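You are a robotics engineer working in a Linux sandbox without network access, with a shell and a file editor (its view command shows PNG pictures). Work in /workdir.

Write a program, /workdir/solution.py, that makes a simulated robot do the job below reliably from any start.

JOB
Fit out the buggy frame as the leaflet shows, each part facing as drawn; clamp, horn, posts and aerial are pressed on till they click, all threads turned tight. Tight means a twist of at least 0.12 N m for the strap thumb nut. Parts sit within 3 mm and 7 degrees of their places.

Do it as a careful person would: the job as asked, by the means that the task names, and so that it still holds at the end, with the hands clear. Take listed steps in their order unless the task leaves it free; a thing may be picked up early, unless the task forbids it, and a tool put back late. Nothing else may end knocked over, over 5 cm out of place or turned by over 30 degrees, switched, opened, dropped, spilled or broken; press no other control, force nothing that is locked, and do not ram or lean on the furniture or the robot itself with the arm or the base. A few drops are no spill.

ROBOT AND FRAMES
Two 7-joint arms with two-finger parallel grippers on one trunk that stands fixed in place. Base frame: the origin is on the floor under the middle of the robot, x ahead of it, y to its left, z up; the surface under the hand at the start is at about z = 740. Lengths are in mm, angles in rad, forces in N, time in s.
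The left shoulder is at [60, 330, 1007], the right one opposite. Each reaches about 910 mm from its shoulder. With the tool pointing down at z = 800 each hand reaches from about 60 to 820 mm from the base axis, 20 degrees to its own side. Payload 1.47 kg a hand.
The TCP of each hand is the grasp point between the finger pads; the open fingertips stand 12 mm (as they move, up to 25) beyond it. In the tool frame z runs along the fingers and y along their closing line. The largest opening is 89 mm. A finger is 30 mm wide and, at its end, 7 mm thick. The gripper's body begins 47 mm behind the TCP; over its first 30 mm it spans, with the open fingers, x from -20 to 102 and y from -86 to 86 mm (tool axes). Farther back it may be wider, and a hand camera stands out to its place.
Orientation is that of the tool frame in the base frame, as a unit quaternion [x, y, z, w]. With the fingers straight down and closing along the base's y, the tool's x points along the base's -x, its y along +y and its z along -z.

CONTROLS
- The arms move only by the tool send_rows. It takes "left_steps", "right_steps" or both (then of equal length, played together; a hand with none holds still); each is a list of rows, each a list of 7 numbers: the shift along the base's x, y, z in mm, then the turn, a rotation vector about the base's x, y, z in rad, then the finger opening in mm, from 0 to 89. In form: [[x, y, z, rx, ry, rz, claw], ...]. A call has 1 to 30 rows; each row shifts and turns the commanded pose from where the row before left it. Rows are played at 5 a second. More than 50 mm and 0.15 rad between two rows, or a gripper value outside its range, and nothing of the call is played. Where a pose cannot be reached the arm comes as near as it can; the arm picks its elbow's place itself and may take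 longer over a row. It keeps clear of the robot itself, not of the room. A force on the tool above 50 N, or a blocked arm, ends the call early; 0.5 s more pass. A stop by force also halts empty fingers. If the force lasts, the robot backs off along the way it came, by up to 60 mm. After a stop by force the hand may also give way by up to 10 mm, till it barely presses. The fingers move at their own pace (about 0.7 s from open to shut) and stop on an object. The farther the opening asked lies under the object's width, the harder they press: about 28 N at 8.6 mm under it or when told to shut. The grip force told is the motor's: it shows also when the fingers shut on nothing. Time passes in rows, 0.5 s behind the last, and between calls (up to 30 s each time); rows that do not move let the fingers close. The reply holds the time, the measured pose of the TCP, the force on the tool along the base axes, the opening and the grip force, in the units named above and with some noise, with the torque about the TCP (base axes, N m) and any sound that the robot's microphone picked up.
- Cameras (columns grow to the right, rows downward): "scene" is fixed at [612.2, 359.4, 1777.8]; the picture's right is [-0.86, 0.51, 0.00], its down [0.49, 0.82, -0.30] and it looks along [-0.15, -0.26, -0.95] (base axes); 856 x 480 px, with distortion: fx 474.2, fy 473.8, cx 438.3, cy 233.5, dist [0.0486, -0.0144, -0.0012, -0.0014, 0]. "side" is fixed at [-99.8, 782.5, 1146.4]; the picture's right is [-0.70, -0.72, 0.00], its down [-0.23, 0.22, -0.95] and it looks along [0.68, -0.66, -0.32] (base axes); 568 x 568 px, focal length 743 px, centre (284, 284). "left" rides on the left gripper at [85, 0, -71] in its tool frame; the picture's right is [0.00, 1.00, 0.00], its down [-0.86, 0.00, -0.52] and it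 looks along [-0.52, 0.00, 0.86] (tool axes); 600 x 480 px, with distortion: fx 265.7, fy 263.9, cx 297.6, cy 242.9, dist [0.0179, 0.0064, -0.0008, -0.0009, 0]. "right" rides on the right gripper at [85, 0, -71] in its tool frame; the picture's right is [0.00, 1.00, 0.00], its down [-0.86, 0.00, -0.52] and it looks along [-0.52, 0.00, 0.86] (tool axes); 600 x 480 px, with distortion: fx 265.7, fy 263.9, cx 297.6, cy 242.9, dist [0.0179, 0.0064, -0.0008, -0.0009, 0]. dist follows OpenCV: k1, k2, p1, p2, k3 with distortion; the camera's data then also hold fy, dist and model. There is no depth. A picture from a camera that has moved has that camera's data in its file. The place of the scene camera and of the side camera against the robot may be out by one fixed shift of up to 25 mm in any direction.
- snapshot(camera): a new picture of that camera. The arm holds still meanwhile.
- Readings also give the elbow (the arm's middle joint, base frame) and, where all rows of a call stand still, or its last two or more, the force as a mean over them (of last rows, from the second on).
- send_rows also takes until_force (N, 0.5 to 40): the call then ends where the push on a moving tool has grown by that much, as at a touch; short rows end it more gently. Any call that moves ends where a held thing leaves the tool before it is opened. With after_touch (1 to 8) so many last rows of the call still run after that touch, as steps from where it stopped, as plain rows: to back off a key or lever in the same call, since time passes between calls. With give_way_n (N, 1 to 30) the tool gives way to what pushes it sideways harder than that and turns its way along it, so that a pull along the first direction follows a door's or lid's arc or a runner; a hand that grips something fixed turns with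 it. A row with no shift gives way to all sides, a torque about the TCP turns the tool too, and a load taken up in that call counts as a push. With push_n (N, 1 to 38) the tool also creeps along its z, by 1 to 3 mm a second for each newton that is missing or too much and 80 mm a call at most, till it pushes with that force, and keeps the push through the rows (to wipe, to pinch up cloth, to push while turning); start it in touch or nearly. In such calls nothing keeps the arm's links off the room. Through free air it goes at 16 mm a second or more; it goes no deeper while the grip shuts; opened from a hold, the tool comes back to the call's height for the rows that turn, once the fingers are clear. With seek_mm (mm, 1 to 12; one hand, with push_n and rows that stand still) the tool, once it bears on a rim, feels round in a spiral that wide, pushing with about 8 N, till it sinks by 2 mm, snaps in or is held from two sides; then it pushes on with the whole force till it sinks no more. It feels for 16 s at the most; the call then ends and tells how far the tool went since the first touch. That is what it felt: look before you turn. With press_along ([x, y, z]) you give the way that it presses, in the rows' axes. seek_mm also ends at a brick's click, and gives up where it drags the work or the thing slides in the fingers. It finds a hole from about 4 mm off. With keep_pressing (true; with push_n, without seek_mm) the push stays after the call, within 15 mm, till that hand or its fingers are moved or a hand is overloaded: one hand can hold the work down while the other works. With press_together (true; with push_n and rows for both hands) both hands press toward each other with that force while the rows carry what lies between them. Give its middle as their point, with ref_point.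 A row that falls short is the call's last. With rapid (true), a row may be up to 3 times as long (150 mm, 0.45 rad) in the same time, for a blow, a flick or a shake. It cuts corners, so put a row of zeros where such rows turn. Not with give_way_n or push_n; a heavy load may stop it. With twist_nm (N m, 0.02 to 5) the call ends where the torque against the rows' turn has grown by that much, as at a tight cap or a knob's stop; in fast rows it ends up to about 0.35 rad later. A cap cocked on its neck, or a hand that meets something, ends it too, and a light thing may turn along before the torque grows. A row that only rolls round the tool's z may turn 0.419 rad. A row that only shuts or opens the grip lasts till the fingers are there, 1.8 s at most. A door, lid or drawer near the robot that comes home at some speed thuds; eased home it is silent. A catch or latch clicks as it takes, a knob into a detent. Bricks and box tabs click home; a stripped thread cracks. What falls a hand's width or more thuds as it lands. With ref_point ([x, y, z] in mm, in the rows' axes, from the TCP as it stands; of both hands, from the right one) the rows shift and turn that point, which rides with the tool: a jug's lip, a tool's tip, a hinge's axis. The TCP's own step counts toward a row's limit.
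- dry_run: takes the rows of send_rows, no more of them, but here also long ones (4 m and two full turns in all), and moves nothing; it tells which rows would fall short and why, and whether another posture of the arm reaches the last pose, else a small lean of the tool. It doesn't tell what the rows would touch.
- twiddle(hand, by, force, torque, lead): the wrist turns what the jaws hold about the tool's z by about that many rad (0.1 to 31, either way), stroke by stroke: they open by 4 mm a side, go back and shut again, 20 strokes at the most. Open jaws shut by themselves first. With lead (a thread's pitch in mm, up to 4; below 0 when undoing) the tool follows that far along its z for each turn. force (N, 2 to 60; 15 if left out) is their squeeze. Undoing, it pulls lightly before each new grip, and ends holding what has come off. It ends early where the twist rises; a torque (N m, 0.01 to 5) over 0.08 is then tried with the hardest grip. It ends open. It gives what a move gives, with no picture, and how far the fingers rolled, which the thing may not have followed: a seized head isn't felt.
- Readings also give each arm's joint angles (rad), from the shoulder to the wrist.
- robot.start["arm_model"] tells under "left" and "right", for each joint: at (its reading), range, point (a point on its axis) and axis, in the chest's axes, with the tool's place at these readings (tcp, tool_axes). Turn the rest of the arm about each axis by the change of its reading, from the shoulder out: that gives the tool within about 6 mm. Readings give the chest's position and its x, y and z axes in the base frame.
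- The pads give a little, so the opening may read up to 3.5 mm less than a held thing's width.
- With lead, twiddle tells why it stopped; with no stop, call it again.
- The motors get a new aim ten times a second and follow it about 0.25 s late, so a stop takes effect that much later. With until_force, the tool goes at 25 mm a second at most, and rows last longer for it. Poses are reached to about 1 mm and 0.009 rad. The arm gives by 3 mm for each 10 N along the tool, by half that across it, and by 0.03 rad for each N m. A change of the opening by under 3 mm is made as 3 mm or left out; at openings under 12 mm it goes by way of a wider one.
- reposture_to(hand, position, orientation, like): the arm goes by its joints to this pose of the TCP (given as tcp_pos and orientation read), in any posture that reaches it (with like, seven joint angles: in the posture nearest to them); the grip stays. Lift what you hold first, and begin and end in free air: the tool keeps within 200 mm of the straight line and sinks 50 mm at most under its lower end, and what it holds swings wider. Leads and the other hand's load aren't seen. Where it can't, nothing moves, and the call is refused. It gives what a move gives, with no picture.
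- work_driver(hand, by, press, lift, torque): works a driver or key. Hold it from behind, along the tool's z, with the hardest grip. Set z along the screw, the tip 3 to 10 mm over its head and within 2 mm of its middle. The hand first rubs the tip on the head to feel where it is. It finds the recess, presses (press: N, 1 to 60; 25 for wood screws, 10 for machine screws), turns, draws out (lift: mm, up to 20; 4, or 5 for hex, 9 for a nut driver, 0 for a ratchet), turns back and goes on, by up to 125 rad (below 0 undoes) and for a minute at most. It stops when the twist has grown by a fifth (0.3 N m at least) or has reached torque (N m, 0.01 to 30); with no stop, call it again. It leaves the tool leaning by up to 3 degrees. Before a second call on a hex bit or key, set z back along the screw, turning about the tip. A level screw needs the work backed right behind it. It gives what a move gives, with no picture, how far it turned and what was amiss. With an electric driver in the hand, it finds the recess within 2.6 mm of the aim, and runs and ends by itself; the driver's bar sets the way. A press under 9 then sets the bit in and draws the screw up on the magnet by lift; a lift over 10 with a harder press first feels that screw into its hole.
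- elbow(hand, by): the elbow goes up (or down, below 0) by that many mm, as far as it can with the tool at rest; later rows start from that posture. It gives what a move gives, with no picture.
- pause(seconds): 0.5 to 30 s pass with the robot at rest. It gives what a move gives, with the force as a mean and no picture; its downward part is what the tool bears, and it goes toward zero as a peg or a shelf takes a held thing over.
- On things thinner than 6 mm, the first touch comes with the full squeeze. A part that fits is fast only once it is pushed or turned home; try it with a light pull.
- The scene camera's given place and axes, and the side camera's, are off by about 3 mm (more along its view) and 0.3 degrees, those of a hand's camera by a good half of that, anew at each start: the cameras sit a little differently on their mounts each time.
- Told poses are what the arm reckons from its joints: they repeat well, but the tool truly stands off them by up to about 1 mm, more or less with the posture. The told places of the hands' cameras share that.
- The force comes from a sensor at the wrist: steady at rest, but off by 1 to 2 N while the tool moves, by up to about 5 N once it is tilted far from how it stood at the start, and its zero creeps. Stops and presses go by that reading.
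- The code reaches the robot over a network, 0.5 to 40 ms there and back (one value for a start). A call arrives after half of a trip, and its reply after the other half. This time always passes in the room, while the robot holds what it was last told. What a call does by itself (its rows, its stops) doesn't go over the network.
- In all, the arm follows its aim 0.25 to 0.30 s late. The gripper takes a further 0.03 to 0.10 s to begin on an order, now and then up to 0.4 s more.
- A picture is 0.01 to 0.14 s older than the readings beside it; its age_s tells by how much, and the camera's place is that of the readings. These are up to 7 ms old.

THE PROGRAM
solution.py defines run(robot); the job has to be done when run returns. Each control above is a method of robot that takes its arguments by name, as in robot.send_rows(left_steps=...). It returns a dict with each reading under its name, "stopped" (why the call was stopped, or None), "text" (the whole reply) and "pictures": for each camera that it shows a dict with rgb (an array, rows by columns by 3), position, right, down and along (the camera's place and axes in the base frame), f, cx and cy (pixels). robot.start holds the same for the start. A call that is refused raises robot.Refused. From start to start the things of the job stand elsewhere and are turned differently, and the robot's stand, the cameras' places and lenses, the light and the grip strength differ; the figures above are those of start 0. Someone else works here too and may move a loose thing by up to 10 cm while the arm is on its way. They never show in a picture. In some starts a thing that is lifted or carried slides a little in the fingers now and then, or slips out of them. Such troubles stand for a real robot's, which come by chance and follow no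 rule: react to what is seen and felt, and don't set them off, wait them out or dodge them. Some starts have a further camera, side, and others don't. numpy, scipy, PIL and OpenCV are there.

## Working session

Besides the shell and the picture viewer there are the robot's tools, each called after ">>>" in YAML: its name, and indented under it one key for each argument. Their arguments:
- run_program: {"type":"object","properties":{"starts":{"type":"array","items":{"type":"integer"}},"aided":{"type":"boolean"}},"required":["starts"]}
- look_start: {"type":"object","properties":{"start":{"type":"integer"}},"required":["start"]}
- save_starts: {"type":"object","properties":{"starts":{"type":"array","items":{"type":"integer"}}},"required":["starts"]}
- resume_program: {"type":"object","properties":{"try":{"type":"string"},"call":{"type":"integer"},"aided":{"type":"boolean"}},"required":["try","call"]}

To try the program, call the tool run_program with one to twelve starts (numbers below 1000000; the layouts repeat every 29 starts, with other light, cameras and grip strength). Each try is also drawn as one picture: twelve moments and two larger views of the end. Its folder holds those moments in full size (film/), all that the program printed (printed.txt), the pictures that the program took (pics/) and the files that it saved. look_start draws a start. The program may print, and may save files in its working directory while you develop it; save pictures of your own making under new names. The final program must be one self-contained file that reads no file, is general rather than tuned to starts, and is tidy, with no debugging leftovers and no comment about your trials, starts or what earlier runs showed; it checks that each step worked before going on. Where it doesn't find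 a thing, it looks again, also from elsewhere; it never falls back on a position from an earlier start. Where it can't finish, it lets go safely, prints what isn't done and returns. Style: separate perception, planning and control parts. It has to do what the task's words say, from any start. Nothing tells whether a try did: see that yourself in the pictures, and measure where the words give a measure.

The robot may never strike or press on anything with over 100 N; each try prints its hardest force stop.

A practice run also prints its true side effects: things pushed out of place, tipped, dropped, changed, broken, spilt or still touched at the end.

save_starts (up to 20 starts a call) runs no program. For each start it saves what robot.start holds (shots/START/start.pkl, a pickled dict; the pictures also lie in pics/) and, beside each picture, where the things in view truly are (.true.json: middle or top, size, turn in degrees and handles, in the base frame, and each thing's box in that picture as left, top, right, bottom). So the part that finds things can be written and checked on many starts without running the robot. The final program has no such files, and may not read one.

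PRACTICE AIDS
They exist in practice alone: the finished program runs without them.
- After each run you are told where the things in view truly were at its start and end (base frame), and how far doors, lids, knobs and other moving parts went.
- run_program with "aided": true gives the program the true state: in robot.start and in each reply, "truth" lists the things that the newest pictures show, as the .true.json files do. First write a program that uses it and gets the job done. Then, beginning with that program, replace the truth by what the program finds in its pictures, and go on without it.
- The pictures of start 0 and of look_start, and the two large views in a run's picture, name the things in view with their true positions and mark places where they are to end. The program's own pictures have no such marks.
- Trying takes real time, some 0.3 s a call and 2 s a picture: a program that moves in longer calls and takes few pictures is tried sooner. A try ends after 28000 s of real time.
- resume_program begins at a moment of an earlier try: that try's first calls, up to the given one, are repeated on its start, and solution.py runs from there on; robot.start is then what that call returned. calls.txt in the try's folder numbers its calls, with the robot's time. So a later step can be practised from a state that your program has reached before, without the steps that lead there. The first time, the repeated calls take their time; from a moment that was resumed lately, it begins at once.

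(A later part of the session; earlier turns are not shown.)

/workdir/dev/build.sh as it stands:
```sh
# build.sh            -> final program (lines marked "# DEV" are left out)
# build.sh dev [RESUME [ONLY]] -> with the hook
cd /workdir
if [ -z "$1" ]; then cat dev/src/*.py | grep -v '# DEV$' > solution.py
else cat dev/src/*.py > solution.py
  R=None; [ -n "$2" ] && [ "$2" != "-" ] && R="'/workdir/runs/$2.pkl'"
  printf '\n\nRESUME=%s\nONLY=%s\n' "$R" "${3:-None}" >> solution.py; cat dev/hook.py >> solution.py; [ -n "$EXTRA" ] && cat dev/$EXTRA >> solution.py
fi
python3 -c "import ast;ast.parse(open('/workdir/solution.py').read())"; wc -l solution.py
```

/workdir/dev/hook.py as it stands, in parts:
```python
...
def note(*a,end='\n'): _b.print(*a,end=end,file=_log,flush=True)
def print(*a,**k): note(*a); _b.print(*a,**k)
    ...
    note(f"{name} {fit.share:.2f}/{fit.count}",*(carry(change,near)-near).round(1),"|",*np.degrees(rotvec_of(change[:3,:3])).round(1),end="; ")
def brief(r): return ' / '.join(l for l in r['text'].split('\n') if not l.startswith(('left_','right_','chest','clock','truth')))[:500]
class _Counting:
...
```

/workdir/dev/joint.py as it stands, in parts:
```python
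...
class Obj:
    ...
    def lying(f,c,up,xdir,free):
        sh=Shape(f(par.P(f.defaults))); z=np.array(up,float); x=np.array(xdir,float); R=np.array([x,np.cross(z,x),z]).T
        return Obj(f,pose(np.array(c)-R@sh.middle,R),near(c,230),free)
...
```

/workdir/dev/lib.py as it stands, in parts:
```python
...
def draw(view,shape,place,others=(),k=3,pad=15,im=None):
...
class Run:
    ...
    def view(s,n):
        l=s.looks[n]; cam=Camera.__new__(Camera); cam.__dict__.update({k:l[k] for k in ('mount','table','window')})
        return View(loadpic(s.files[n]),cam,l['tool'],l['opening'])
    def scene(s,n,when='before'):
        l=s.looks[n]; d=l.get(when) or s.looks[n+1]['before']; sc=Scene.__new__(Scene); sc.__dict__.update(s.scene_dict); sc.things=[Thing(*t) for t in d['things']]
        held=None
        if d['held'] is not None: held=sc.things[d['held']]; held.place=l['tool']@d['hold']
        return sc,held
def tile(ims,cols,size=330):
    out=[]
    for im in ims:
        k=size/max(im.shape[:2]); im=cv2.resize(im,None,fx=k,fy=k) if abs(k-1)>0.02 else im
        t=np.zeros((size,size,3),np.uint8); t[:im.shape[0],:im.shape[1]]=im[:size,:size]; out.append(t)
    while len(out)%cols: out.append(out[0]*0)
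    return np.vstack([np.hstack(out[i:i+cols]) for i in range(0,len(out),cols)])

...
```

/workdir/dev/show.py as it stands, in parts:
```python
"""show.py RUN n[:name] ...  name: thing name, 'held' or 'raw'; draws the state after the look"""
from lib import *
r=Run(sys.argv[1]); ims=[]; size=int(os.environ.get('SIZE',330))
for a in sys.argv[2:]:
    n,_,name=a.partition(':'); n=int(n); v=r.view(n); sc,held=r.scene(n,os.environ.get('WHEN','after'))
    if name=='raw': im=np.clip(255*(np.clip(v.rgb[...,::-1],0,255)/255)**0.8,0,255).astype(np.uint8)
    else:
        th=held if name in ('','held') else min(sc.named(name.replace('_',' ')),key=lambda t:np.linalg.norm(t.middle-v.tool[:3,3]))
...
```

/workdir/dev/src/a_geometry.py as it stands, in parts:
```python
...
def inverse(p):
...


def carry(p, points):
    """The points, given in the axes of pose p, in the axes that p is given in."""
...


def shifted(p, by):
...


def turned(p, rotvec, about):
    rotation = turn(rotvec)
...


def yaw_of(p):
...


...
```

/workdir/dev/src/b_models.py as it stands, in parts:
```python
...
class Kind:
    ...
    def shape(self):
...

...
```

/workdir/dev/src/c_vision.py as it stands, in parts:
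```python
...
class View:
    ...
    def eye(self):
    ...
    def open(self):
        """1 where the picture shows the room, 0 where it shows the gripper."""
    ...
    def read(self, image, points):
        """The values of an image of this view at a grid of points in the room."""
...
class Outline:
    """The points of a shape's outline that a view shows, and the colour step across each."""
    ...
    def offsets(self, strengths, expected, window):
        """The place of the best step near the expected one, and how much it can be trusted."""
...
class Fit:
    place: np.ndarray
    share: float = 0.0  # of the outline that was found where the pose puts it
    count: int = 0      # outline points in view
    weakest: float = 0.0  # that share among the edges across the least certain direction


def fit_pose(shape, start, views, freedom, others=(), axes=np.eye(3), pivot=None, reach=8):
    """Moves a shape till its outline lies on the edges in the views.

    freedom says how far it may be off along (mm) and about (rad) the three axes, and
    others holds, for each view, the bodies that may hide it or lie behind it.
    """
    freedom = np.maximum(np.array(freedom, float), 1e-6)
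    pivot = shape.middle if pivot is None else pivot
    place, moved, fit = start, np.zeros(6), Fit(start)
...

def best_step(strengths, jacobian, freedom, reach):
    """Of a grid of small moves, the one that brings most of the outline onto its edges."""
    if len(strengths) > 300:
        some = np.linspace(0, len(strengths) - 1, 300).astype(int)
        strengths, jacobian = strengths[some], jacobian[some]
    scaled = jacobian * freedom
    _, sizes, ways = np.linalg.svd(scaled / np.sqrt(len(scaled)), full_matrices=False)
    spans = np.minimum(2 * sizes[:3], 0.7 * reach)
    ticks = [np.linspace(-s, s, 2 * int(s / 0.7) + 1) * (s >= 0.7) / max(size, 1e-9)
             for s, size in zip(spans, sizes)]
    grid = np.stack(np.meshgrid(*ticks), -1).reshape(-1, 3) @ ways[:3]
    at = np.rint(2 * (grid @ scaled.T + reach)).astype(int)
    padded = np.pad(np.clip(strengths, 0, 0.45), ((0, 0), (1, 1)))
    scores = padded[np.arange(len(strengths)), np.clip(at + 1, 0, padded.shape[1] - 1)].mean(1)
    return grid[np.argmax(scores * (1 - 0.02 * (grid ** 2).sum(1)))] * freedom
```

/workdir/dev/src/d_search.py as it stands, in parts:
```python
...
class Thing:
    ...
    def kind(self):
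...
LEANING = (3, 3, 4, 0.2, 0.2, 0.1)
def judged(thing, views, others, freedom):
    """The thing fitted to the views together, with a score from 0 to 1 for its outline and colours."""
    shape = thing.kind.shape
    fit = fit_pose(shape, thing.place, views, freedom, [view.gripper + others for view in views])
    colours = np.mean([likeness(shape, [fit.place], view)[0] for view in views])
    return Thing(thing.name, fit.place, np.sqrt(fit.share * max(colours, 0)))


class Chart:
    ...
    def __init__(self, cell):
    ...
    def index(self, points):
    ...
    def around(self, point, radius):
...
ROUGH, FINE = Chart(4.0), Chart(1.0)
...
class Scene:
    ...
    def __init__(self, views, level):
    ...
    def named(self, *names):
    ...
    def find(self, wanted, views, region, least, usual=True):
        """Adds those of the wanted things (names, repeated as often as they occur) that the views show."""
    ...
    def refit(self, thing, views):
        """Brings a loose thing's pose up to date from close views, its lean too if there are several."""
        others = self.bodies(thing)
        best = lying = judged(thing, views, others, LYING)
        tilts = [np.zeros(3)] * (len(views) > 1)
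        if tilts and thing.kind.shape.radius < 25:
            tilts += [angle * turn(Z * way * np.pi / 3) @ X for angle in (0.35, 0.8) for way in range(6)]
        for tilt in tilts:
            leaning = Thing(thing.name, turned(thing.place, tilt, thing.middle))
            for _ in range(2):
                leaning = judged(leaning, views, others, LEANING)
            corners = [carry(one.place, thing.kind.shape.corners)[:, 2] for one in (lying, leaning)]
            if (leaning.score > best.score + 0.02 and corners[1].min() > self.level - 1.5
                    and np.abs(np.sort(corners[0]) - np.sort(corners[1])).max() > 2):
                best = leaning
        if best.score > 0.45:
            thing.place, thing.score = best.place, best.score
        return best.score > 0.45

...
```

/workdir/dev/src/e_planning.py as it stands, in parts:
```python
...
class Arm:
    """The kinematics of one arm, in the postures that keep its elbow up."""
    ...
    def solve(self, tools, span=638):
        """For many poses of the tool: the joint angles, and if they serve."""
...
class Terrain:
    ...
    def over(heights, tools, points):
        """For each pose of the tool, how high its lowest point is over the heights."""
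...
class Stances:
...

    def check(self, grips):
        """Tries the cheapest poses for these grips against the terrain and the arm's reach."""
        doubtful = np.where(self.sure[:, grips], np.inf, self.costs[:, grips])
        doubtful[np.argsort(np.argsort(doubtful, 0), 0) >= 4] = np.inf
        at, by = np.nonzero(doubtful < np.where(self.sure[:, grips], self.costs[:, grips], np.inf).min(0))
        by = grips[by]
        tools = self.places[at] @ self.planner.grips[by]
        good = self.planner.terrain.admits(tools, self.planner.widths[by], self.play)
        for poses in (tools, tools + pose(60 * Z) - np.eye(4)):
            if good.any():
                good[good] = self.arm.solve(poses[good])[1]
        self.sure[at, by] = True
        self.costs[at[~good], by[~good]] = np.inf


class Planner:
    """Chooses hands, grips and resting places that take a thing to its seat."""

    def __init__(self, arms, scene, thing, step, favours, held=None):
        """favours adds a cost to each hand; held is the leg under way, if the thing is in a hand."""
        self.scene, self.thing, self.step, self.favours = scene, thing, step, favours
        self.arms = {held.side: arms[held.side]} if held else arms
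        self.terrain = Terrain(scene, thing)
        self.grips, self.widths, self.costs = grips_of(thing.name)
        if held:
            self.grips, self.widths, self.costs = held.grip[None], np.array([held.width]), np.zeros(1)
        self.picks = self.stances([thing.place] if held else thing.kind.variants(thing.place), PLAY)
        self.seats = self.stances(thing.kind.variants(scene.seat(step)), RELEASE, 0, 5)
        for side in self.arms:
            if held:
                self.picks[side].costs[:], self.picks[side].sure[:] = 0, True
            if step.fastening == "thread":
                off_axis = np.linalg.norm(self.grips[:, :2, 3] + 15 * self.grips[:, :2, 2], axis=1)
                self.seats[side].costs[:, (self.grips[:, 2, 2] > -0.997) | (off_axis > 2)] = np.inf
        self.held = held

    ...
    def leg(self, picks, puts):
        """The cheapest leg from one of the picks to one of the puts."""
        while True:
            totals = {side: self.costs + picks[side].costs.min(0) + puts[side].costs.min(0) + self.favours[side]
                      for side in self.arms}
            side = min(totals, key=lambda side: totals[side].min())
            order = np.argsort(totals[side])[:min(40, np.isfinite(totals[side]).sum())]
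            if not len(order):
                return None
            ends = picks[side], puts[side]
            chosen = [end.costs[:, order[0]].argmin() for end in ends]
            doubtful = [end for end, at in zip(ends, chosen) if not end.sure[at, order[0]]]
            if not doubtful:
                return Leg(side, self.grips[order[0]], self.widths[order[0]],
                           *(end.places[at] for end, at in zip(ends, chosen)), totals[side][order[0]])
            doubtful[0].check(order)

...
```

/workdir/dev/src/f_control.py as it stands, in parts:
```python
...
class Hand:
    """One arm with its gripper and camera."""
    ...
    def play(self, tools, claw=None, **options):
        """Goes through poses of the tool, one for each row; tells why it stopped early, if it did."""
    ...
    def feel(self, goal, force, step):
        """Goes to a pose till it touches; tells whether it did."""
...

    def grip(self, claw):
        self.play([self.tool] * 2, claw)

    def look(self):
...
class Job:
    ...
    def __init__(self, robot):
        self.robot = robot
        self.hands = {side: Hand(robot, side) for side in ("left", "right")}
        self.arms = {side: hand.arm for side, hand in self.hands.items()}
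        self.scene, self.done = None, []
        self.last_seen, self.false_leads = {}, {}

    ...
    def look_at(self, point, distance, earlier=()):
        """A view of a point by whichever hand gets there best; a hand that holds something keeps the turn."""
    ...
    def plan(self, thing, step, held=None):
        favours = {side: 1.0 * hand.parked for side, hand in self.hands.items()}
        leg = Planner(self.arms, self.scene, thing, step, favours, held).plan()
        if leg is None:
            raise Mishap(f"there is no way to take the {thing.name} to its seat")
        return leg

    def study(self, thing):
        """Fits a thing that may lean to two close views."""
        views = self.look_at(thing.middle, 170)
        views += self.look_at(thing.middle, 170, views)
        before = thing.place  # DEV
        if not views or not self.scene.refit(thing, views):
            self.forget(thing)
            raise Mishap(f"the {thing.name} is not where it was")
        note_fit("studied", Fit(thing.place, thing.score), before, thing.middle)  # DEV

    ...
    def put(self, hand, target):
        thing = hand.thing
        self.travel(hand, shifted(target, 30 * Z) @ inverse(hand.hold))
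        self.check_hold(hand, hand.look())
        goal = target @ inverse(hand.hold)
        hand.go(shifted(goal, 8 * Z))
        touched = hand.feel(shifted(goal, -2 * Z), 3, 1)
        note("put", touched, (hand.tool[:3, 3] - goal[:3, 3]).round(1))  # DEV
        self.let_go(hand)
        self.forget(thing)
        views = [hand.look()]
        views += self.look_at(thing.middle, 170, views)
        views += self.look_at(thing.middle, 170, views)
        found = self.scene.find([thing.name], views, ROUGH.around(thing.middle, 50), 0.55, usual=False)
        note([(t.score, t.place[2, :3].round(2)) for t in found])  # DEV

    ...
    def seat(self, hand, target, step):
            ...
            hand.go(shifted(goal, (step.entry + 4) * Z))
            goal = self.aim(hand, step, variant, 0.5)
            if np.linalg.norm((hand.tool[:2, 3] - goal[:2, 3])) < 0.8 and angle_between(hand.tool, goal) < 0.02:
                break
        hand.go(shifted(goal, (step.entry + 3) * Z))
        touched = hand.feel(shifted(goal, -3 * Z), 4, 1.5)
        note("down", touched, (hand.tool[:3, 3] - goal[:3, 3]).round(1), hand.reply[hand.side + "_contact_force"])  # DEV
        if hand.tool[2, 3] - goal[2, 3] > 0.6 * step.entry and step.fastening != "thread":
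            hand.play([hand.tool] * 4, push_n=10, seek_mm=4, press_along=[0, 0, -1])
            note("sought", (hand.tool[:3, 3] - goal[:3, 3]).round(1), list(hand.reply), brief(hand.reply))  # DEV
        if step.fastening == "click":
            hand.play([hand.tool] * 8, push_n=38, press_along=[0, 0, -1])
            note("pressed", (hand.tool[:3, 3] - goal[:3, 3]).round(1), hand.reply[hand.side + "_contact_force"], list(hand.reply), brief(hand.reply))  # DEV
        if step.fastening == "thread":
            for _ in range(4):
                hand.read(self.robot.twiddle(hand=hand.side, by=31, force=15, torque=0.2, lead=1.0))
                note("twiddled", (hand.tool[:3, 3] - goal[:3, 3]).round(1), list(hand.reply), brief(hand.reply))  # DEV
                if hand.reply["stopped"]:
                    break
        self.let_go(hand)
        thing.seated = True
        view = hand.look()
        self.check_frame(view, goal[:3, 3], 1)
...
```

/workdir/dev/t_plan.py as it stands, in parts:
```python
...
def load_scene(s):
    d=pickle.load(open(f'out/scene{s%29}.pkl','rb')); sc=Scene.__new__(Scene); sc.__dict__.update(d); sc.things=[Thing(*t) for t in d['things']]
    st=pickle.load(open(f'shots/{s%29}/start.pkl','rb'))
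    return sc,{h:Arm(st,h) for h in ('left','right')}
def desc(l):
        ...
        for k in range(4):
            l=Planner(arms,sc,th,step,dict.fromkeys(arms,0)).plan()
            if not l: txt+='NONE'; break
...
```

View /workdir/out/m1.png

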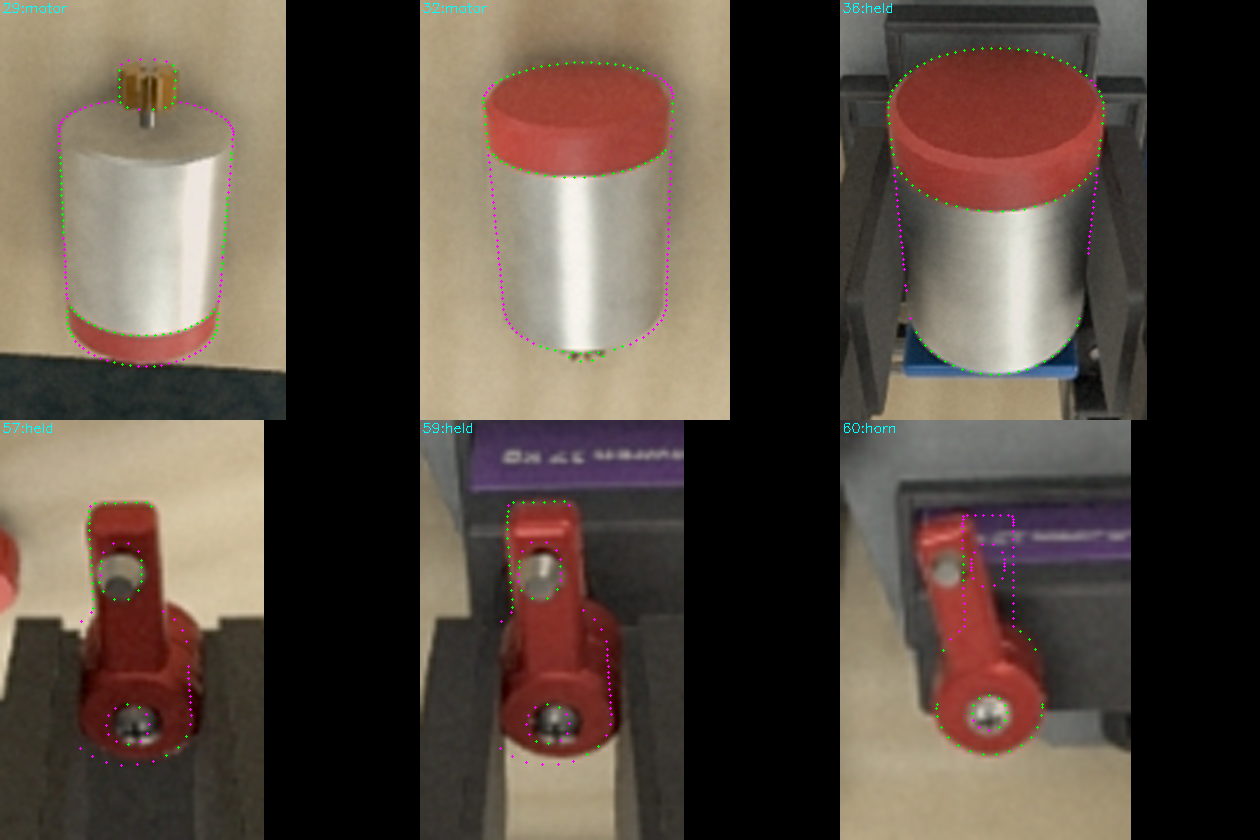

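```bash
cd /workdir; SIZE=400 COLS=3 python3 dev/show.py 016 51:held 52:held 56:horn; cat > dev/t1.py <<'E'
from lib import *
r=Run('016'); sc,_=r.scene(56,'after'); th=sc.named('horn')[0]
ims=[]
for n in (53,54,55):
    v=r.view(n); ims.append(draw(v,*th.body,v.gripper,k=400,pad=20))
cv2.imwrite('out/m1.png',np.vstack([cv2.imread('out/m1.png'),tile(ims,3,400)]))
print(th.place, inverse(r.looks[57]['before']['hold']))
print(inverse(r.looks[51]['before']['hold']))
for n in (54,56,57):
    print([ (t['centre'],t['yaw'],t['tilt'],t['size']) for t in r.looks[n]['truth'] if 'horn' in t['name']])
E
python3 dev/t1.py
```

```text
[[  0.478  -0.805   0.351 384.766]
 [  0.878   0.438  -0.191 -34.971]
 [  0.      0.4     0.917 742.762]
 [  0.      0.      0.      1.   ]] [[ 0.    -1.     0.     0.   ]
 [-1.     0.     0.     6.675]
 [ 0.     0.    -1.    28.439]
 [ 0.     0.     0.     1.   ]]
[[-0.    -0.154 -0.988 20.433]
 [-0.     0.988 -0.154 -5.818]
 [ 1.     0.    -0.    18.92 ]
 [ 0.     0.     0.     1.   ]]
[([397.0, -41.0, 747.0], 59.0, 23, [14.0, 32.0, 17.0])]
[([397.0, -41.0, 747.0], 59.0, 23, [14.0, 32.0, 17.0])]
[([397.0, -41.0, 792.0], 66.0, 21, [14.0, 32.0, 17.0])]
```

View /workdir/out/m1.png

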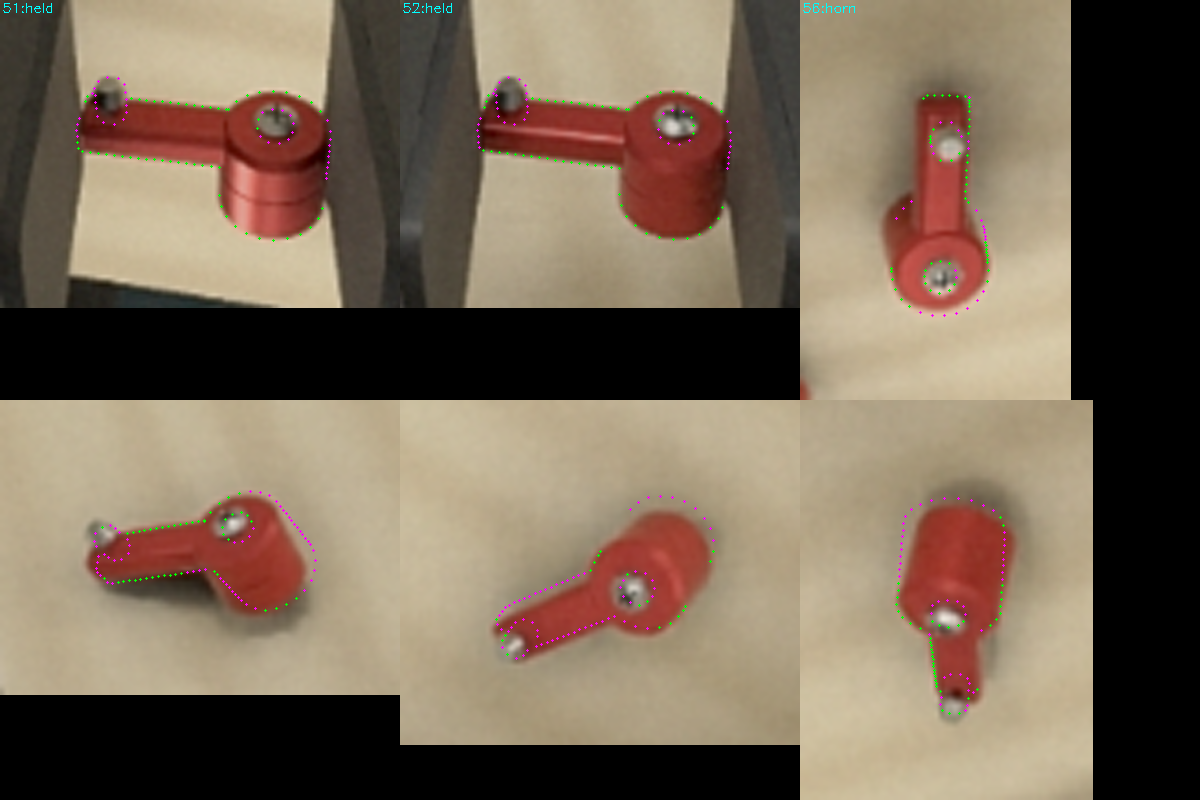

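```bash
cd /workdir; python3 - <<'E'
p='dev/src/c_vision.py'; s=open(p).read()
a=s.index('def fit_pose'); b=s.index('def best_step')
s=s[:a]+'''def fit_pose(shape, start, views, freedom, others=(), axes=np.eye(3), pivot=None, reach=8, slack=0.0):
    """Moves a shape till its outline lies on the edges in the views.

    freedom says how far it may be off along (mm) and about (rad) the three axes, slack by how many
    pixels each view may be off. others holds, for each view, the bodies that may hide it or lie behind it.
    """
    freedom = np.maximum(np.r_[freedom, [slack] * 2 * len(views)], 1e-6)
    pivot = shape.middle if pivot is None else pivot
    views = [copy.copy(view) for view in views]
    place, moved, fit = start, np.zeros(len(freedom)), Fit(start)
    for stage_reach, window in ((reach, 2.0), (4, 1.5), (3, 1.2), (3, 1.0)):
        about = carry(place, pivot)
        outlines = [Outline(v, shape, place, o) for v, o in zip(views, others or [()] * len(views))]
        slopes = [np.hstack([o.slopes(place, about, axes), np.kron(own, o.across)])
                  for o, own in zip(outlines, np.eye(len(views))) if len(o.local)]
        outlines = [o for o in outlines if len(o.local)]
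        if sum(len(o.local) for o in outlines) < 8:
            return Fit(place)
        strengths = [o.strengths(stage_reach) for o in outlines]
        jacobian = np.vstack(slopes)
        step = np.zeros(len(freedom))
        if stage_reach > 4:
            step = best_step(np.vstack(strengths), jacobian, freedom, stage_reach)
        for _ in range(5):
            found = [o.offsets(s, j @ step, window) for o, s, j in zip(outlines, strengths, slopes)]
            offset, trust = (np.hstack(a) for a in zip(*found))
            miss = offset - jacobian @ step
            weight = trust / (1 + (miss / (0.5 * window)) ** 2) ** 2
            weight *= 4 / (1 + len(weight) / 150)
            normal = jacobian.T @ (jacobian * weight[:, None]) + np.diag(freedom ** -2)
            step = np.linalg.solve(normal, jacobian.T @ (weight * offset) - moved / freedom ** 2)
        moved += step
        place = shifted(turned(place, axes @ step[3:6], about), axes @ step[:3])
        for view, shift in zip(views, step[6:].reshape(-1, 2)):
            view.centre = view.centre + shift
        found = (trust > 0.3) & (np.abs(offset - jacobian @ step) < 1.0)
        fit = Fit(place, found.mean(), len(found))
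    return fit


'''+s[b:]
s=s.replace("    weakest: float = 0.0  # that share among the edges across the least certain direction\n","")
open(p,'w').write(s)
p='dev/src/d_search.py'; s=open(p).read()
s=s.replace('''    fit = fit_pose(shape, thing.place, views, freedom, [view.gripper + others for view in views])
''','''    fit = fit_pose(shape, thing.place, views, freedom, [view.gripper + others for view in views],
                   slack=0.7 * (len(views) > 1))
''')
open(p,'w').write(s)
E
cat > dev/t1.py <<'E'
from lib import *
r=Run('016'); sc,_=r.scene(56,'before'); th=sc.named('horn')[0]
vs=[r.view(n) for n in (53,54,55,56)]
p0=th.place
for sel in ((0,1,2),(1,2),(0,1),(0,2),(1,3),(0,1,2,3)):
    th.place=p0; t0=time.time()
    sc.refit(th,[vs[i] for i in sel]); print(sel,round(th.score,2),th.place[2,:3],th.place[:3,3],np.degrees(yaw_of(th.place)).round(1),carry(th.place,th.kind.shape.corners)[:,2].min().round(1),round(time.time()-t0,1))
cv2.imwrite('out/m1.png',tile([draw(v,*th.body,v.gripper,k=300,pad=20) for v in vs],4,300))
E
export OMP_NUM_THREADS=1 OPENBLAS_NUM_THREADS=1; python3 dev/t1.py
```

```text
(0, 1, 2) 0.68 [0.    0.4   0.917] [386.395 -34.678 742.782] 59.5 740.0 1.9
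(1, 2) 0.66 [0.    0.4   0.917] [385.907 -35.509 742.76 ] 63.2 740.0 1.0
(0, 1) 0.68 [0.    0.4   0.917] [386.    -35.466 742.783] 62.7 740.0 1.0
(0, 2) 0.68 [0.    0.4   0.917] [386.391 -34.789 742.734] 58.7 740.0 0.8
(1, 3) 0.64 [0.    0.4   0.917] [386.036 -35.475 742.752] 63.5 740.0 0.8
(0, 1, 2, 3) 0.66 [0.    0.4   0.917] [386.246 -34.914 742.777] 60.1 740.0 1.4
```

View /workdir/out/m1.png

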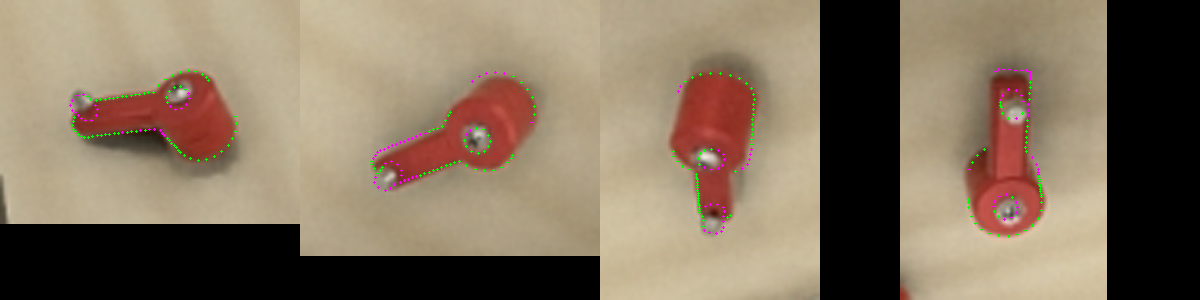

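```bash
cd /workdir; cat > dev/t1.py <<'E'
from lib import *
r=Run('016'); sc,_=r.scene(56,'before'); th=sc.named('horn')[0]
vs=[r.view(n) for n in (53,54,55,56)]
p0=th.place
for sel in ((0,1,2),(1,2),(0,1),(0,2),(1,3),(3,),(0,1,2,3)):
    t=Thing('horn',p0)
    for k in range(3):
        t=judged(t,[vs[i] for i in sel],[],LEANING)
    print(sel,round(t.score,2),t.place[2,:3],t.place[:3,3],np.degrees(yaw_of(t.place)).round(1),carry(t.place,th.kind.shape.corners)[:,2].min().round(1))
ims=[]
for v in vs:
    f=fit_pose(t.kind.shape,t.place,[v],(1,1,.01,0,0,0),[v.gripper]); ims.append(draw(v,t.kind.shape,f.place,v.gripper,k=300,pad=10))
cv2.imwrite('out/m1.png',tile(ims,4,300))
E
export OMP_NUM_THREADS=1 OPENBLAS_NUM_THREADS=1; python3 dev/t1.py
```

```text
(0, 1, 2) 0.76 [0.14  0.36  0.922] [387.039 -34.237 742.527] 60.4 739.9
(1, 2) 0.77 [0.14  0.368 0.919] [387.092 -34.16  742.492] 60.5 739.8
(0, 1) 0.78 [0.139 0.364 0.921] [387.031 -34.171 742.766] 60.6 740.1
(0, 2) 0.76 [0.144 0.373 0.917] [387.029 -34.614 741.787] 59.6 739.1
(1, 3) 0.79 [0.153 0.338 0.929] [387.032 -34.106 742.966] 60.6 740.4
(3,) 0.81 [0.18  0.354 0.918] [385.278 -32.987 741.286] 60.2 738.6
(0, 1, 2, 3) 0.76 [0.144 0.359 0.922] [386.983 -34.181 742.694] 60.5 740.1
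```

View /workdir/out/m1.png

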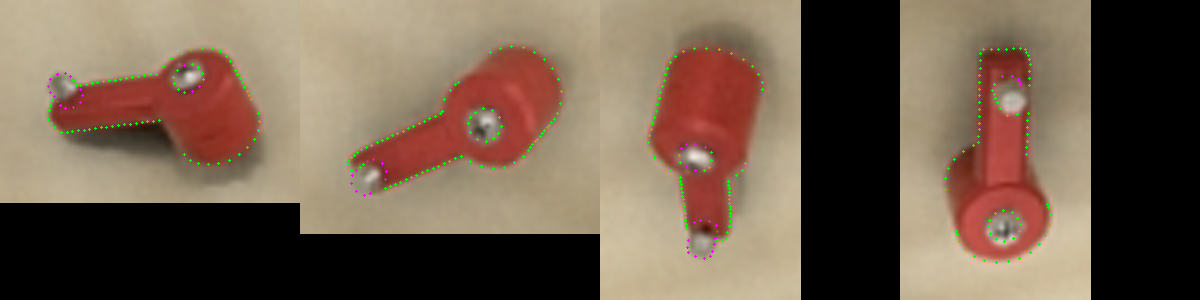

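```bash
cd /workdir; python3 - <<'E'
p='dev/src/d_search.py'; s=open(p).read()
a=s.index('            corners = [carry(one.place'); b=s.index('                best = leaning')
s=s[:a]+'''            lowest = carry(leaning.place, thing.kind.shape.corners)[:, 2].min()
            if leaning.score > max(best.score, lying.score + 0.04) and lowest > self.level - 1.5:
'''+s[b:]
open(p,'w').write(s)
p='dev/src/e_planning.py'; s=open(p).read()
s=s.replace('''    def __init__(self, arms, scene, thing, step, favours, held=None):
        """favours adds a cost to each hand; held is the leg under way, if the thing is in a hand."""
        self.scene, self.thing, self.step, self.favours = scene, thing, step, favours
        self.arms = {held.side: arms[held.side]} if held else arms
''','''    def __init__(self, hands, scene, thing, step, held=None):
        """held is the leg under way, if the thing is in a hand."""
        self.scene, self.thing, self.step = scene, thing, step
        self.arms = {side: hand.arm for side, hand in hands.items() if not held or side == held.side}
''')
s=s.replace('''            if held:
                self.picks[side].costs[:], self.picks[side].sure[:] = 0, True
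''','''            self.picks[side].prefer(hands[side].tool, 1.0 * hands[side].parked)
            if held:
                self.picks[side].costs[:], self.picks[side].sure[:] = 0, True
''')
s=s.replace(''' + puts[side].costs.min(0) + self.favours[side]
                      for side in self.arms}''',''' + puts[side].costs.min(0) for side in self.arms}''')
s=s.replace('''    def check(self, grips):''','''    def prefer(self, tool, extra):
        """Makes those poses cheaper that are turned like the tool."""
        self.costs += extra + 0.25 * (3 - np.einsum("pij,gjk,ik->pg", self.places[:, :3, :3],
                                                    self.planner.grips[:, :3, :3], tool[:3, :3], optimize=True))

    def check(self, grips):''')
open(p,'w').write(s)
p='dev/src/f_control.py'; s=open(p).read()
s=s.replace('''        favours = {side: 1.0 * hand.parked for side, hand in self.hands.items()}
        leg = Planner(self.arms, self.scene, thing, step, favours, held).plan()''','''        leg = Planner(self.hands, self.scene, thing, step, held).plan()''')
s=s.replace('''        self.arms = {side: hand.arm for side, hand in self.hands.items()}\n''','')
s=s.replace('''        views = [hand.look()]
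        views += self.look_at(thing.middle, 170, views)
        views += self.look_at(thing.middle, 170, views)
        found = self.scene.find([thing.name], views, ROUGH.around(thing.middle, 50), 0.55, usual=False)
''','''        views = self.look_at(thing.middle, 170)
        views += self.look_at(thing.middle, 170, views)
        found = self.scene.find([thing.name], views, ROUGH.around(thing.middle, 50), 0.55, usual=False)
        for thing in found:
            self.scene.refit(thing, views)
''')
s=s.replace('''    def grip(self, claw):''','''    def seek(self):
        """Feels round for a hole that the held thing stands over."""
        self.play([self.tool] * 4, push_n=10, seek_mm=4, press_along=[0, 0, -1])
        note("seek", brief(self.reply))  # DEV
        self.read(self.robot.pause(seconds=0.5))

    def press(self, lowest):
        """Presses straight down, no farther than to a height of the tool; tells whether it heard a click."""
        self.feel(shifted(self.tool, (lowest - self.tool[2, 3]) * Z), 39, 1.0)
        note("press", self.reply[self.side + "_contact_force"], brief(self.reply))  # DEV
        return "snap" in str(self.reply.get("heard"))

    def grip(self, claw):''')
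s=s.replace('''            hand.play([hand.tool] * 4, push_n=10, seek_mm=4, press_along=[0, 0, -1])
            note("sought", (hand.tool[:3, 3] - goal[:3, 3]).round(1), list(hand.reply), brief(hand.reply))  # DEV''','''            hand.seek()
            note("sought", (hand.tool[:3, 3] - goal[:3, 3]).round(1))  # DEV''')
a=s.index('            hand.play([hand.tool] * 8, push_n=38'); b=s.index('        if step.fastening == "thread":\n            for _')
s=s[:a]+'''            clicked = hand.press(goal[2, 3] - 16)
            note("pressed", clicked, (hand.tool[:3, 3] - goal[:3, 3]).round(1))  # DEV
'''+s[b:]
s=s.replace('''list(hand.reply), brief(hand.reply))''','''brief(hand.reply))''')
open(p,'w').write(s)
p='dev/hook.py'; s=open(p).read()
s=s.replace("'clock','truth')","'clock','truth','left joints','right joints')")
open(p,'w').write(s)
p='dev/t_plan.py'; s=open(p).read()
s=s.replace("return sc,{h:Arm(st,h) for h in ('left','right')}","R=type('R',(),{'start':st})\n    return sc,{h:Hand(R,h) for h in ('left','right')}")
s=s.replace("Planner(arms,sc,th,step,dict.fromkeys(arms,0))","Planner(arms,sc,th,step)")
open(p,'w').write(s)
E
grep -n "parked" dev/src/f_control.py | head; bash dev/build.sh dev 016_start0/state4
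```

```text
22:        self.parked = False
37:        self.parked = False
117:        if not hand.parked:
120:            hand.parked = True
1833 solution.py
```

>>> resume_program:
  try: "016_start0"
  call: 151
  aided: true

```text
start 0: the program ran to its end; ended at 397 s after 66 calls; force stops 0; side effects: none; picture: runs/017_start0/film.png
truly, at the start (base frame, mm): buggy motor middle [557.0, 420.0, 758.0], turned 94.0 degrees; speed controller middle [462.0, 416.0, 751.0], turned 44.0 degrees; receiver middle [356.0, 371.0, 749.0], turned -46.0 degrees; steering servo middle [397.0, -137.0, 762.0], turned -110.0 degrees; drive pack middle [393.0, 224.0, 751.0], turned 168.0 degrees; pack strap middle [453.0, 13.0, 749.0], turned -92.0 degrees; front buffer middle [470.0, 301.0, 749.0], turned -86.0 degrees; buffer brace middle [355.0, 111.0, 748.0], turned 163.0 degrees; short red damper stay middle [636.0, -145.0, 767.0], turned -87.0 degrees; tall blue damper stay middle [639.0, -201.0, 774.0], turned -87.0 degrees; motor clamp middle [740.0, 376.0, 748.0], turned 102.0 degrees; strap thumb nut middle [361.0, 15.0, 746.0], turned 72.0 degrees; body post middle [524.0, -149.0, 778.0], turned -87.0 degrees; strap thumb nut middle [771.0, -178.0, 746.0], turned -18.0 degrees; body post middle [527.0, -209.0, 778.0], turned -87.0 degrees; servo horn middle [397.0, -30.0, 746.0], turned 104.0 degrees
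truly, at the end (base frame, mm): buggy motor middle [621.0, 175.0, 762.0], turned -90.0 degrees; speed controller middle [618.0, 115.0, 755.0], turned -90.0 degrees; receiver middle [618.0, 73.0, 753.0], turned -90.0 degrees; steering servo middle [617.0, 30.0, 766.0], turned -90.0 degrees; drive pack middle [544.0, 103.0, 755.0], turned 90.0 degrees; pack strap middle [453.0, 13.0, 749.0], turned -92.0 degrees; front buffer middle [470.0, 301.0, 749.0], turned -86.0 degrees; buffer brace middle [355.0, 111.0, 748.0], turned 163.0 degrees; short red damper stay middle [636.0, -145.0, 767.0], turned -87.0 degrees; tall blue damper stay middle [639.0, -201.0, 774.0], turned -87.0 degrees; motor clamp middle [740.0, 376.0, 748.0], turned 102.0 degrees; strap thumb nut middle [361.0, 15.0, 746.0], turned 72.0 degrees; body post middle [524.0, -149.0, 778.0], turned -87.0 degrees; strap thumb nut middle [771.0, -178.0, 746.0], turned -18.0 degrees; body post middle [527.0, -209.0, 778.0], turned -87.0 degrees; servo horn middle [609.0, 20.0, 792.0], turned -89.0 degrees
!! horn: the left hand fell short
!! horn: the left hand fell short
solution.py:1725: RuntimeWarning: invalid value encountered in arccos
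  note(f"\n== {step.name}: {leg.side} w{leg.width} last {leg.last} t={hand.reply['clock']}", [round(np.degrees(np.arccos(-(p @ leg.grip)[2, 2] * 0.99999))) for p in (leg.source, leg.target)])  # DEV
Traceback (most recent call last):
  File "solution.py", line 1829, in run
    try: _run(robot)
         ~~~~^^^^^^^
  File "solution.py", line 1753, in run
    job.fit(step)
    ~~~~~~~^^^^^^
  File "solution.py", line 1825, in _hfit
    _fit(self,step); _done.append(i); _checkpoint(self,i)
    ~~~~^^^^^^^^^^^
  File "solution.py", line 1738, in fit
    if self.advance(step):
       ~~~~~~~~~~~~^^^^^^
  File "solution.py", line 1725, in advance
    note(f"\n== {step.name}: {leg.side} w{leg.width} last {leg.last} t={hand.reply['clock']}", [round(np.degrees(np.arccos(-(p @ leg.grip)[2, 2] * 0.99999))) for p in (leg.source, leg.target)])  # DEV
                                                                                                ~~~~~^^^^^^^^^^^^^^^^^^^^^^^^^^^^^^^^^^^^^^^^^^^^^^^^^^^^^^^^
ValueError: cannot convert float NaN to integer
```

```bash
cd /workdir; cut -c1-330 runs/017_start0/log.txt | grep -v '^  '; cat runs/017_start0/calls.txt | tail -68 | awk '{printf "%s:%s:%s ",$1,$2,substr($4,1,4)}'
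```

```text
#0 lying 0.77/0 -0.8 0.4 -0.1 | -0.0 0.0 -0.4; 
== horn: left w31.6 last False t=297.9 [0, 67]
grip 31.6 31.8 False
#1 firm 0.61/95 -0.5 0.1 0.0 | -0.1 0.8 0.2; slid 0.71/94 -1.4 -0.0 2.1 | 0.1 -5.1 -0.0; 
#2 firm 0.62/100 -0.3 0.1 0.0 | -0.1 1.1 0.2; slid 0.69/97 -1.1 -0.0 2.1 | 0.1 -5.0 -0.2; 
put True [ 0.1 -0.2 -0.6]
#3 #4 [(np.float64(0.7722441434420424), array([0.14, 0.36, 0.92]))]
#5 lying 0.77/0 -0.7 -0.3 0.0 | 0.0 0.0 -0.4; 
== horn: left w13.6 last True t=330.8 [23, 0]
grip 13.6 14.1 False
#6 firm 0.58/78 -0.6 -0.2 -0.0 | -0.0 1.5 -0.3; slid 0.52/82 0.1 -0.1 -1.0 | 0.0 2.3 -0.3; 
#7 frame 0.41/504 0.0 -0.5 -0.3 | -0.0 -0.0 0.1; firm 0.50/84 -0.1 -0.1 -0.0 | -0.1 0.3 -0.0; slid 0.51/85 0.3 -0.1 -0.4 | -0.1 0.6 0.0; 
#8 frame 0.40/501 -0.1 0.5 -0.0 | 0.0 0.0 -0.0; firm 0.51/80 0.1 0.5 -0.0 | 0.1 -0.6 -0.5; slid 0.53/79 1.1 0.4 -1.2 | 0.2 0.1 -0.7; 
#9 frame 0.41/492 -0.0 -0.2 -0.0 | -0.0 -0.0 0.0; firm 0.50/76 0.1 -0.6 -0.0 | -0.1 0.4 0.2; slid 0.58/77 4.4 -0.3 -3.5 | 0.0 -6.5 0.0; 
#10 frame 0.39/488 -0.2 -0.0 0.1 | -0.0 0.0 -0.0; firm 0.52/79 -0.1 0.6 -0.0 | 0.1 -0.5 -0.4; slid 0.56/81 1.3 0.4 -1.5 | 0.2 0.3 -0.6; 
down True [ 0.5 -0.3  2.4] [-0.4, 0.0, 0.7]
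press [-3.5, 2.2, 18.7] 
pressed False [ 3.  -1.2 -3.1]
!! horn: the left hand fell short
#11 #12 studied 0.78/0 -3.6 -0.9 4.9 | 8.2 -4.0 3.1; #13 lying 0.63/0 -0.0 0.5 0.0 | -0.0 -0.0 -1.5; 
== horn: left w13.6 last True t=367.4 [9, 0]
grip 13.6 14.4 False
#14 firm 0.48/84 -0.0 -0.2 -0.0 | -0.2 0.0 -0.2; slid 0.49/83 0.9 -0.3 -1.3 | -0.4 1.3 -0.4; 
#15 frame 0.48/549 0.1 0.2 0.1 | -0.0 0.0 0.1; firm 0.45/84 -0.1 0.5 0.0 | 0.1 0.4 -0.8; slid 0.44/90 3.9 0.3 -2.7 | -0.0 -15.7 -0.4; 
#16 frame 0.43/524 0.0 0.1 -0.0 | -0.0 -0.0 -0.2; firm 0.51/79 0.1 -0.8 -0.0 | -0.1 0.8 -0.1; slid 0.43/87 4.5 -0.2 -3.1 | -0.2 -15.6 0.3; 
#17 frame 0.44/521 0.0 -0.1 0.0 | 0.0 -0.0 0.1; firm 0.46/82 0.0 0.7 -0.0 | 0.1 -0.8 -0.2; slid 0.52/83 4.9 0.4 -5.7 | 0.0 -4.3 0.0; 
down True [ 0.6 -0.4  2.6] [-0.6, 0.1, 1.0]
press [-3.2, 2.3, 18.2] 
pressed False [ 3.6 -2.  -3.1]
!! horn: the left hand fell short
#18 #19 studied 0.77/0 -3.7 1.0 6.1 | -0.2 1.6 1.0; #20 lying 0.71/0 0.2 0.1 0.0 | 0.0 -0.0 1.3; Traceback (most recent call last):
ValueError: cannot convert float NaN to integer

150:293.3:send 151:293.4:snap 152:297.9:send 153:298.0:snap 154:299.4:send 155:302.4:send 156:303.5:send 157:305.1:send 158:305.1:snap 159:310.8:send 160:310.8:snap 161:311.8:send 162:314.8:send 163:316.0:send 164:317.6:send 165:319.0:elbo 166:323.0:send 167:323.0:snap 168:325.9:send 169:325.9:snap 170:330.8:send 171:330.8:snap 172:332.1:send 173:335.0:send 174:336.2:send 175:337.7:send 176:337.8:snap 177:344.4:send 178:344.5:snap 179:345.6:send 180:345.6:snap 181:346.7:send 182:346.7:snap 183:347.8:send 184:347.9:snap 185:349.0:send 186:351.2:send 187:355.6:send 188:357.6:send 189:359.1:send 190:360.5:send 191:360.6:snap 192:363.4:send 193:363.4:snap 194:367.4:send 195:367.5:snap 196:368.6:send 197:371.6:send 198:372.8:send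 199:374.3:send 200:374.4:snap 201:375.8:send 202:375.9:snap 203:377.0:send 204:377.0:snap 205:378.1:send 206:378.1:snap 207:379.2:send 208:381.3:send 209:385.7:send 210:387.7:send 211:389.2:send 212:390.5:send 213:390.5:snap 214:393.3:send 215:393.4:snap 216:397.4:send 217:397.4:snap 
```

```bash
cd /workdir; SIZE=400 COLS=3 python3 dev/show.py 017 6:held 10:held 11:horn 12:horn 17:held 10:raw
cat > dev/exp1.py <<'E'
import numpy as np
def run(robot):
    def show(tag,r): print(tag,r['clock'],r['left_tcp_pos'],r['left_contact_force'],r['left_torque'],r['left_opening'],r['left_grasp_force'],r.get('heard'),r['stopped'],[ (t['centre'],t['tilt']) for t in r.get('truth',[]) if 'horn' in t['name']])
    show('start',robot.start)
    for k in range(9):
        r=robot.send_rows(left_steps=[[0,0,-1,0,0,0,0]]*2+[[0,0,0,0,0,0,0]]*2); show(k,r)
        if k in (1,4,8): robot.snapshot(camera='left')
        if r['stopped']: break
E
cp dev/exp1.py solution.py
```

```text
(no output)
```

View /workdir/out/m1.png

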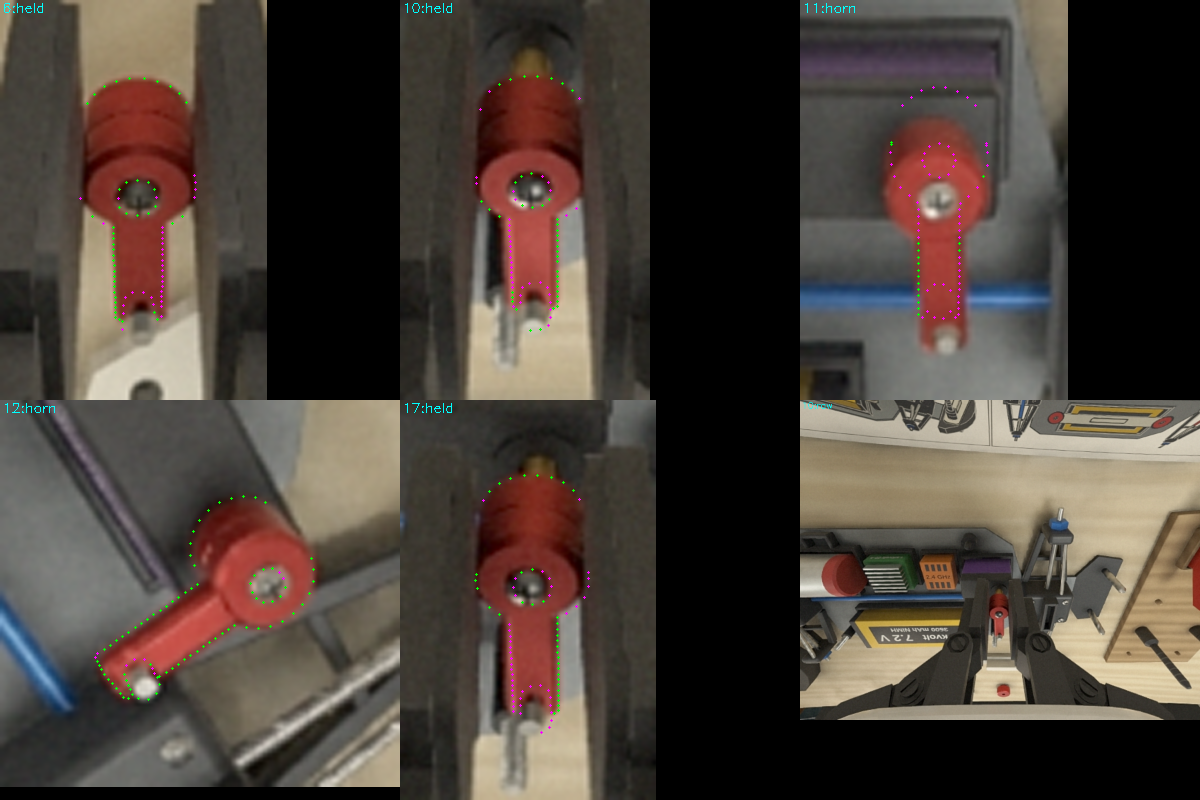

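>>> resume_program:
  try: "017_start0"
  call: 186
  aided: true

```text
start 0: the program ran to its end; ended at 364 s after 12 calls; force stops 0; side effects: bg horn is still touched; picture: runs/018_start0/film.png
truly, at the start (base frame, mm): buggy motor middle [557.0, 420.0, 758.0], turned 94.0 degrees; speed controller middle [462.0, 416.0, 751.0], turned 44.0 degrees; receiver middle [356.0, 371.0, 749.0], turned -46.0 degrees; steering servo middle [397.0, -137.0, 762.0], turned -110.0 degrees; drive pack middle [393.0, 224.0, 751.0], turned 168.0 degrees; pack strap middle [453.0, 13.0, 749.0], turned -92.0 degrees; front buffer middle [470.0, 301.0, 749.0], turned -86.0 degrees; buffer brace middle [355.0, 111.0, 748.0], turned 163.0 degrees; short red damper stay middle [636.0, -145.0, 767.0], turned -87.0 degrees; tall blue damper stay middle [639.0, -201.0, 774.0], turned -87.0 degrees; motor clamp middle [740.0, 376.0, 748.0], turned 102.0 degrees; strap thumb nut middle [361.0, 15.0, 746.0], turned 72.0 degrees; body post middle [524.0, -149.0, 778.0], turned -87.0 degrees; strap thumb nut middle [771.0, -178.0, 746.0], turned -18.0 degrees; body post middle [527.0, -209.0, 778.0], turned -87.0 degrees; servo horn middle [397.0, -30.0, 746.0], turned 104.0 degrees
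truly, at the end (base frame, mm): buggy motor middle [621.0, 175.0, 762.0], turned -90.0 degrees; speed controller middle [618.0, 115.0, 755.0], turned -90.0 degrees; receiver middle [618.0, 73.0, 753.0], turned -90.0 degrees; steering servo middle [619.0, 30.0, 766.0], turned -90.0 degrees; drive pack middle [544.0, 103.0, 755.0], turned 90.0 degrees; pack strap middle [453.0, 13.0, 749.0], turned -92.0 degrees; front buffer middle [470.0, 301.0, 749.0], turned -86.0 degrees; buffer brace middle [355.0, 111.0, 748.0], turned 163.0 degrees; short red damper stay middle [636.0, -145.0, 767.0], turned -87.0 degrees; tall blue damper stay middle [639.0, -201.0, 774.0], turned -87.0 degrees; motor clamp middle [740.0, 376.0, 748.0], turned 102.0 degrees; strap thumb nut middle [361.0, 15.0, 746.0], turned 72.0 degrees; body post middle [524.0, -149.0, 778.0], turned -87.0 degrees; strap thumb nut middle [771.0, -178.0, 746.0], turned -18.0 degrees; body post middle [527.0, -209.0, 778.0], turned -87.0 degrees; servo horn middle [611.0, 19.0, 792.0], turned -89.0 degrees
start 351.2 [626.4, 20.5, 811.2] [-0.4, 0.0, 0.7] [0.0, -0.05, -0.01] 14.1 27.6 None stopped in row 8 (left hand): the force on the tool changed by as much as was asked; the commanded pose now lies on the row's line, as far along as the tool got [([609.0, 21.0, 792.0], 2)]
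0 352.6 [626.5, 20.4, 811.1] [-0.7, 0.2, 2.9] [-0.03, -0.03, -0.01] 14.1 28.3 None None [([609.0, 21.0, 792.0], 2)]
1 353.9 [626.4, 20.3, 811.0] [-0.8, 0.2, 5.3] [-0.02, -0.02, -0.01] 14.1 28.1 None None [([609.0, 21.0, 792.0], 2)]
2 355.3 [627.4, 19.9, 811.0] [-1.3, 0.4, 7.6] [-0.02, 0.01, -0.01] 14.1 28.2 None None [([610.0, 20.0, 792.0], 2)]
3 356.7 [627.7, 19.7, 810.9] [-1.9, 0.4, 10.2] [0.02, 0.08, -0.01] 14.1 27.8 None None [([610.0, 20.0, 792.0], 2)]
4 358.1 [627.9, 19.6, 810.9] [-2.8, 0.9, 13.1] [0.04, 0.14, -0.02] 14.1 27.8 None None [([611.0, 20.0, 792.0], 2)]
5 359.5 [628.4, 19.6, 810.7] [-4.1, 1.4, 16.1] [0.07, 0.2, -0.02] 14.1 28.2 None None [([611.0, 20.0, 792.0], 2)]
6 360.8 [628.6, 19.4, 810.6] [-4.0, 1.4, 18.2] [0.05, 0.21, -0.03] 14.1 27.9 None None [([611.0, 20.0, 792.0], 2)]
7 362.2 [629.3, 19.4, 809.0] [-3.8, 1.4, 18.7] [0.05, 0.2, -0.01] 14.1 28.0 None None [([612.0, 20.0, 792.0], 3)]
8 363.5 [628.6, 19.3, 806.7] [-4.3, 1.2, 18.4] [0.06, 0.16, -0.02] 14.1 28.2 None None [([611.0, 19.0, 792.0], 2)]
```

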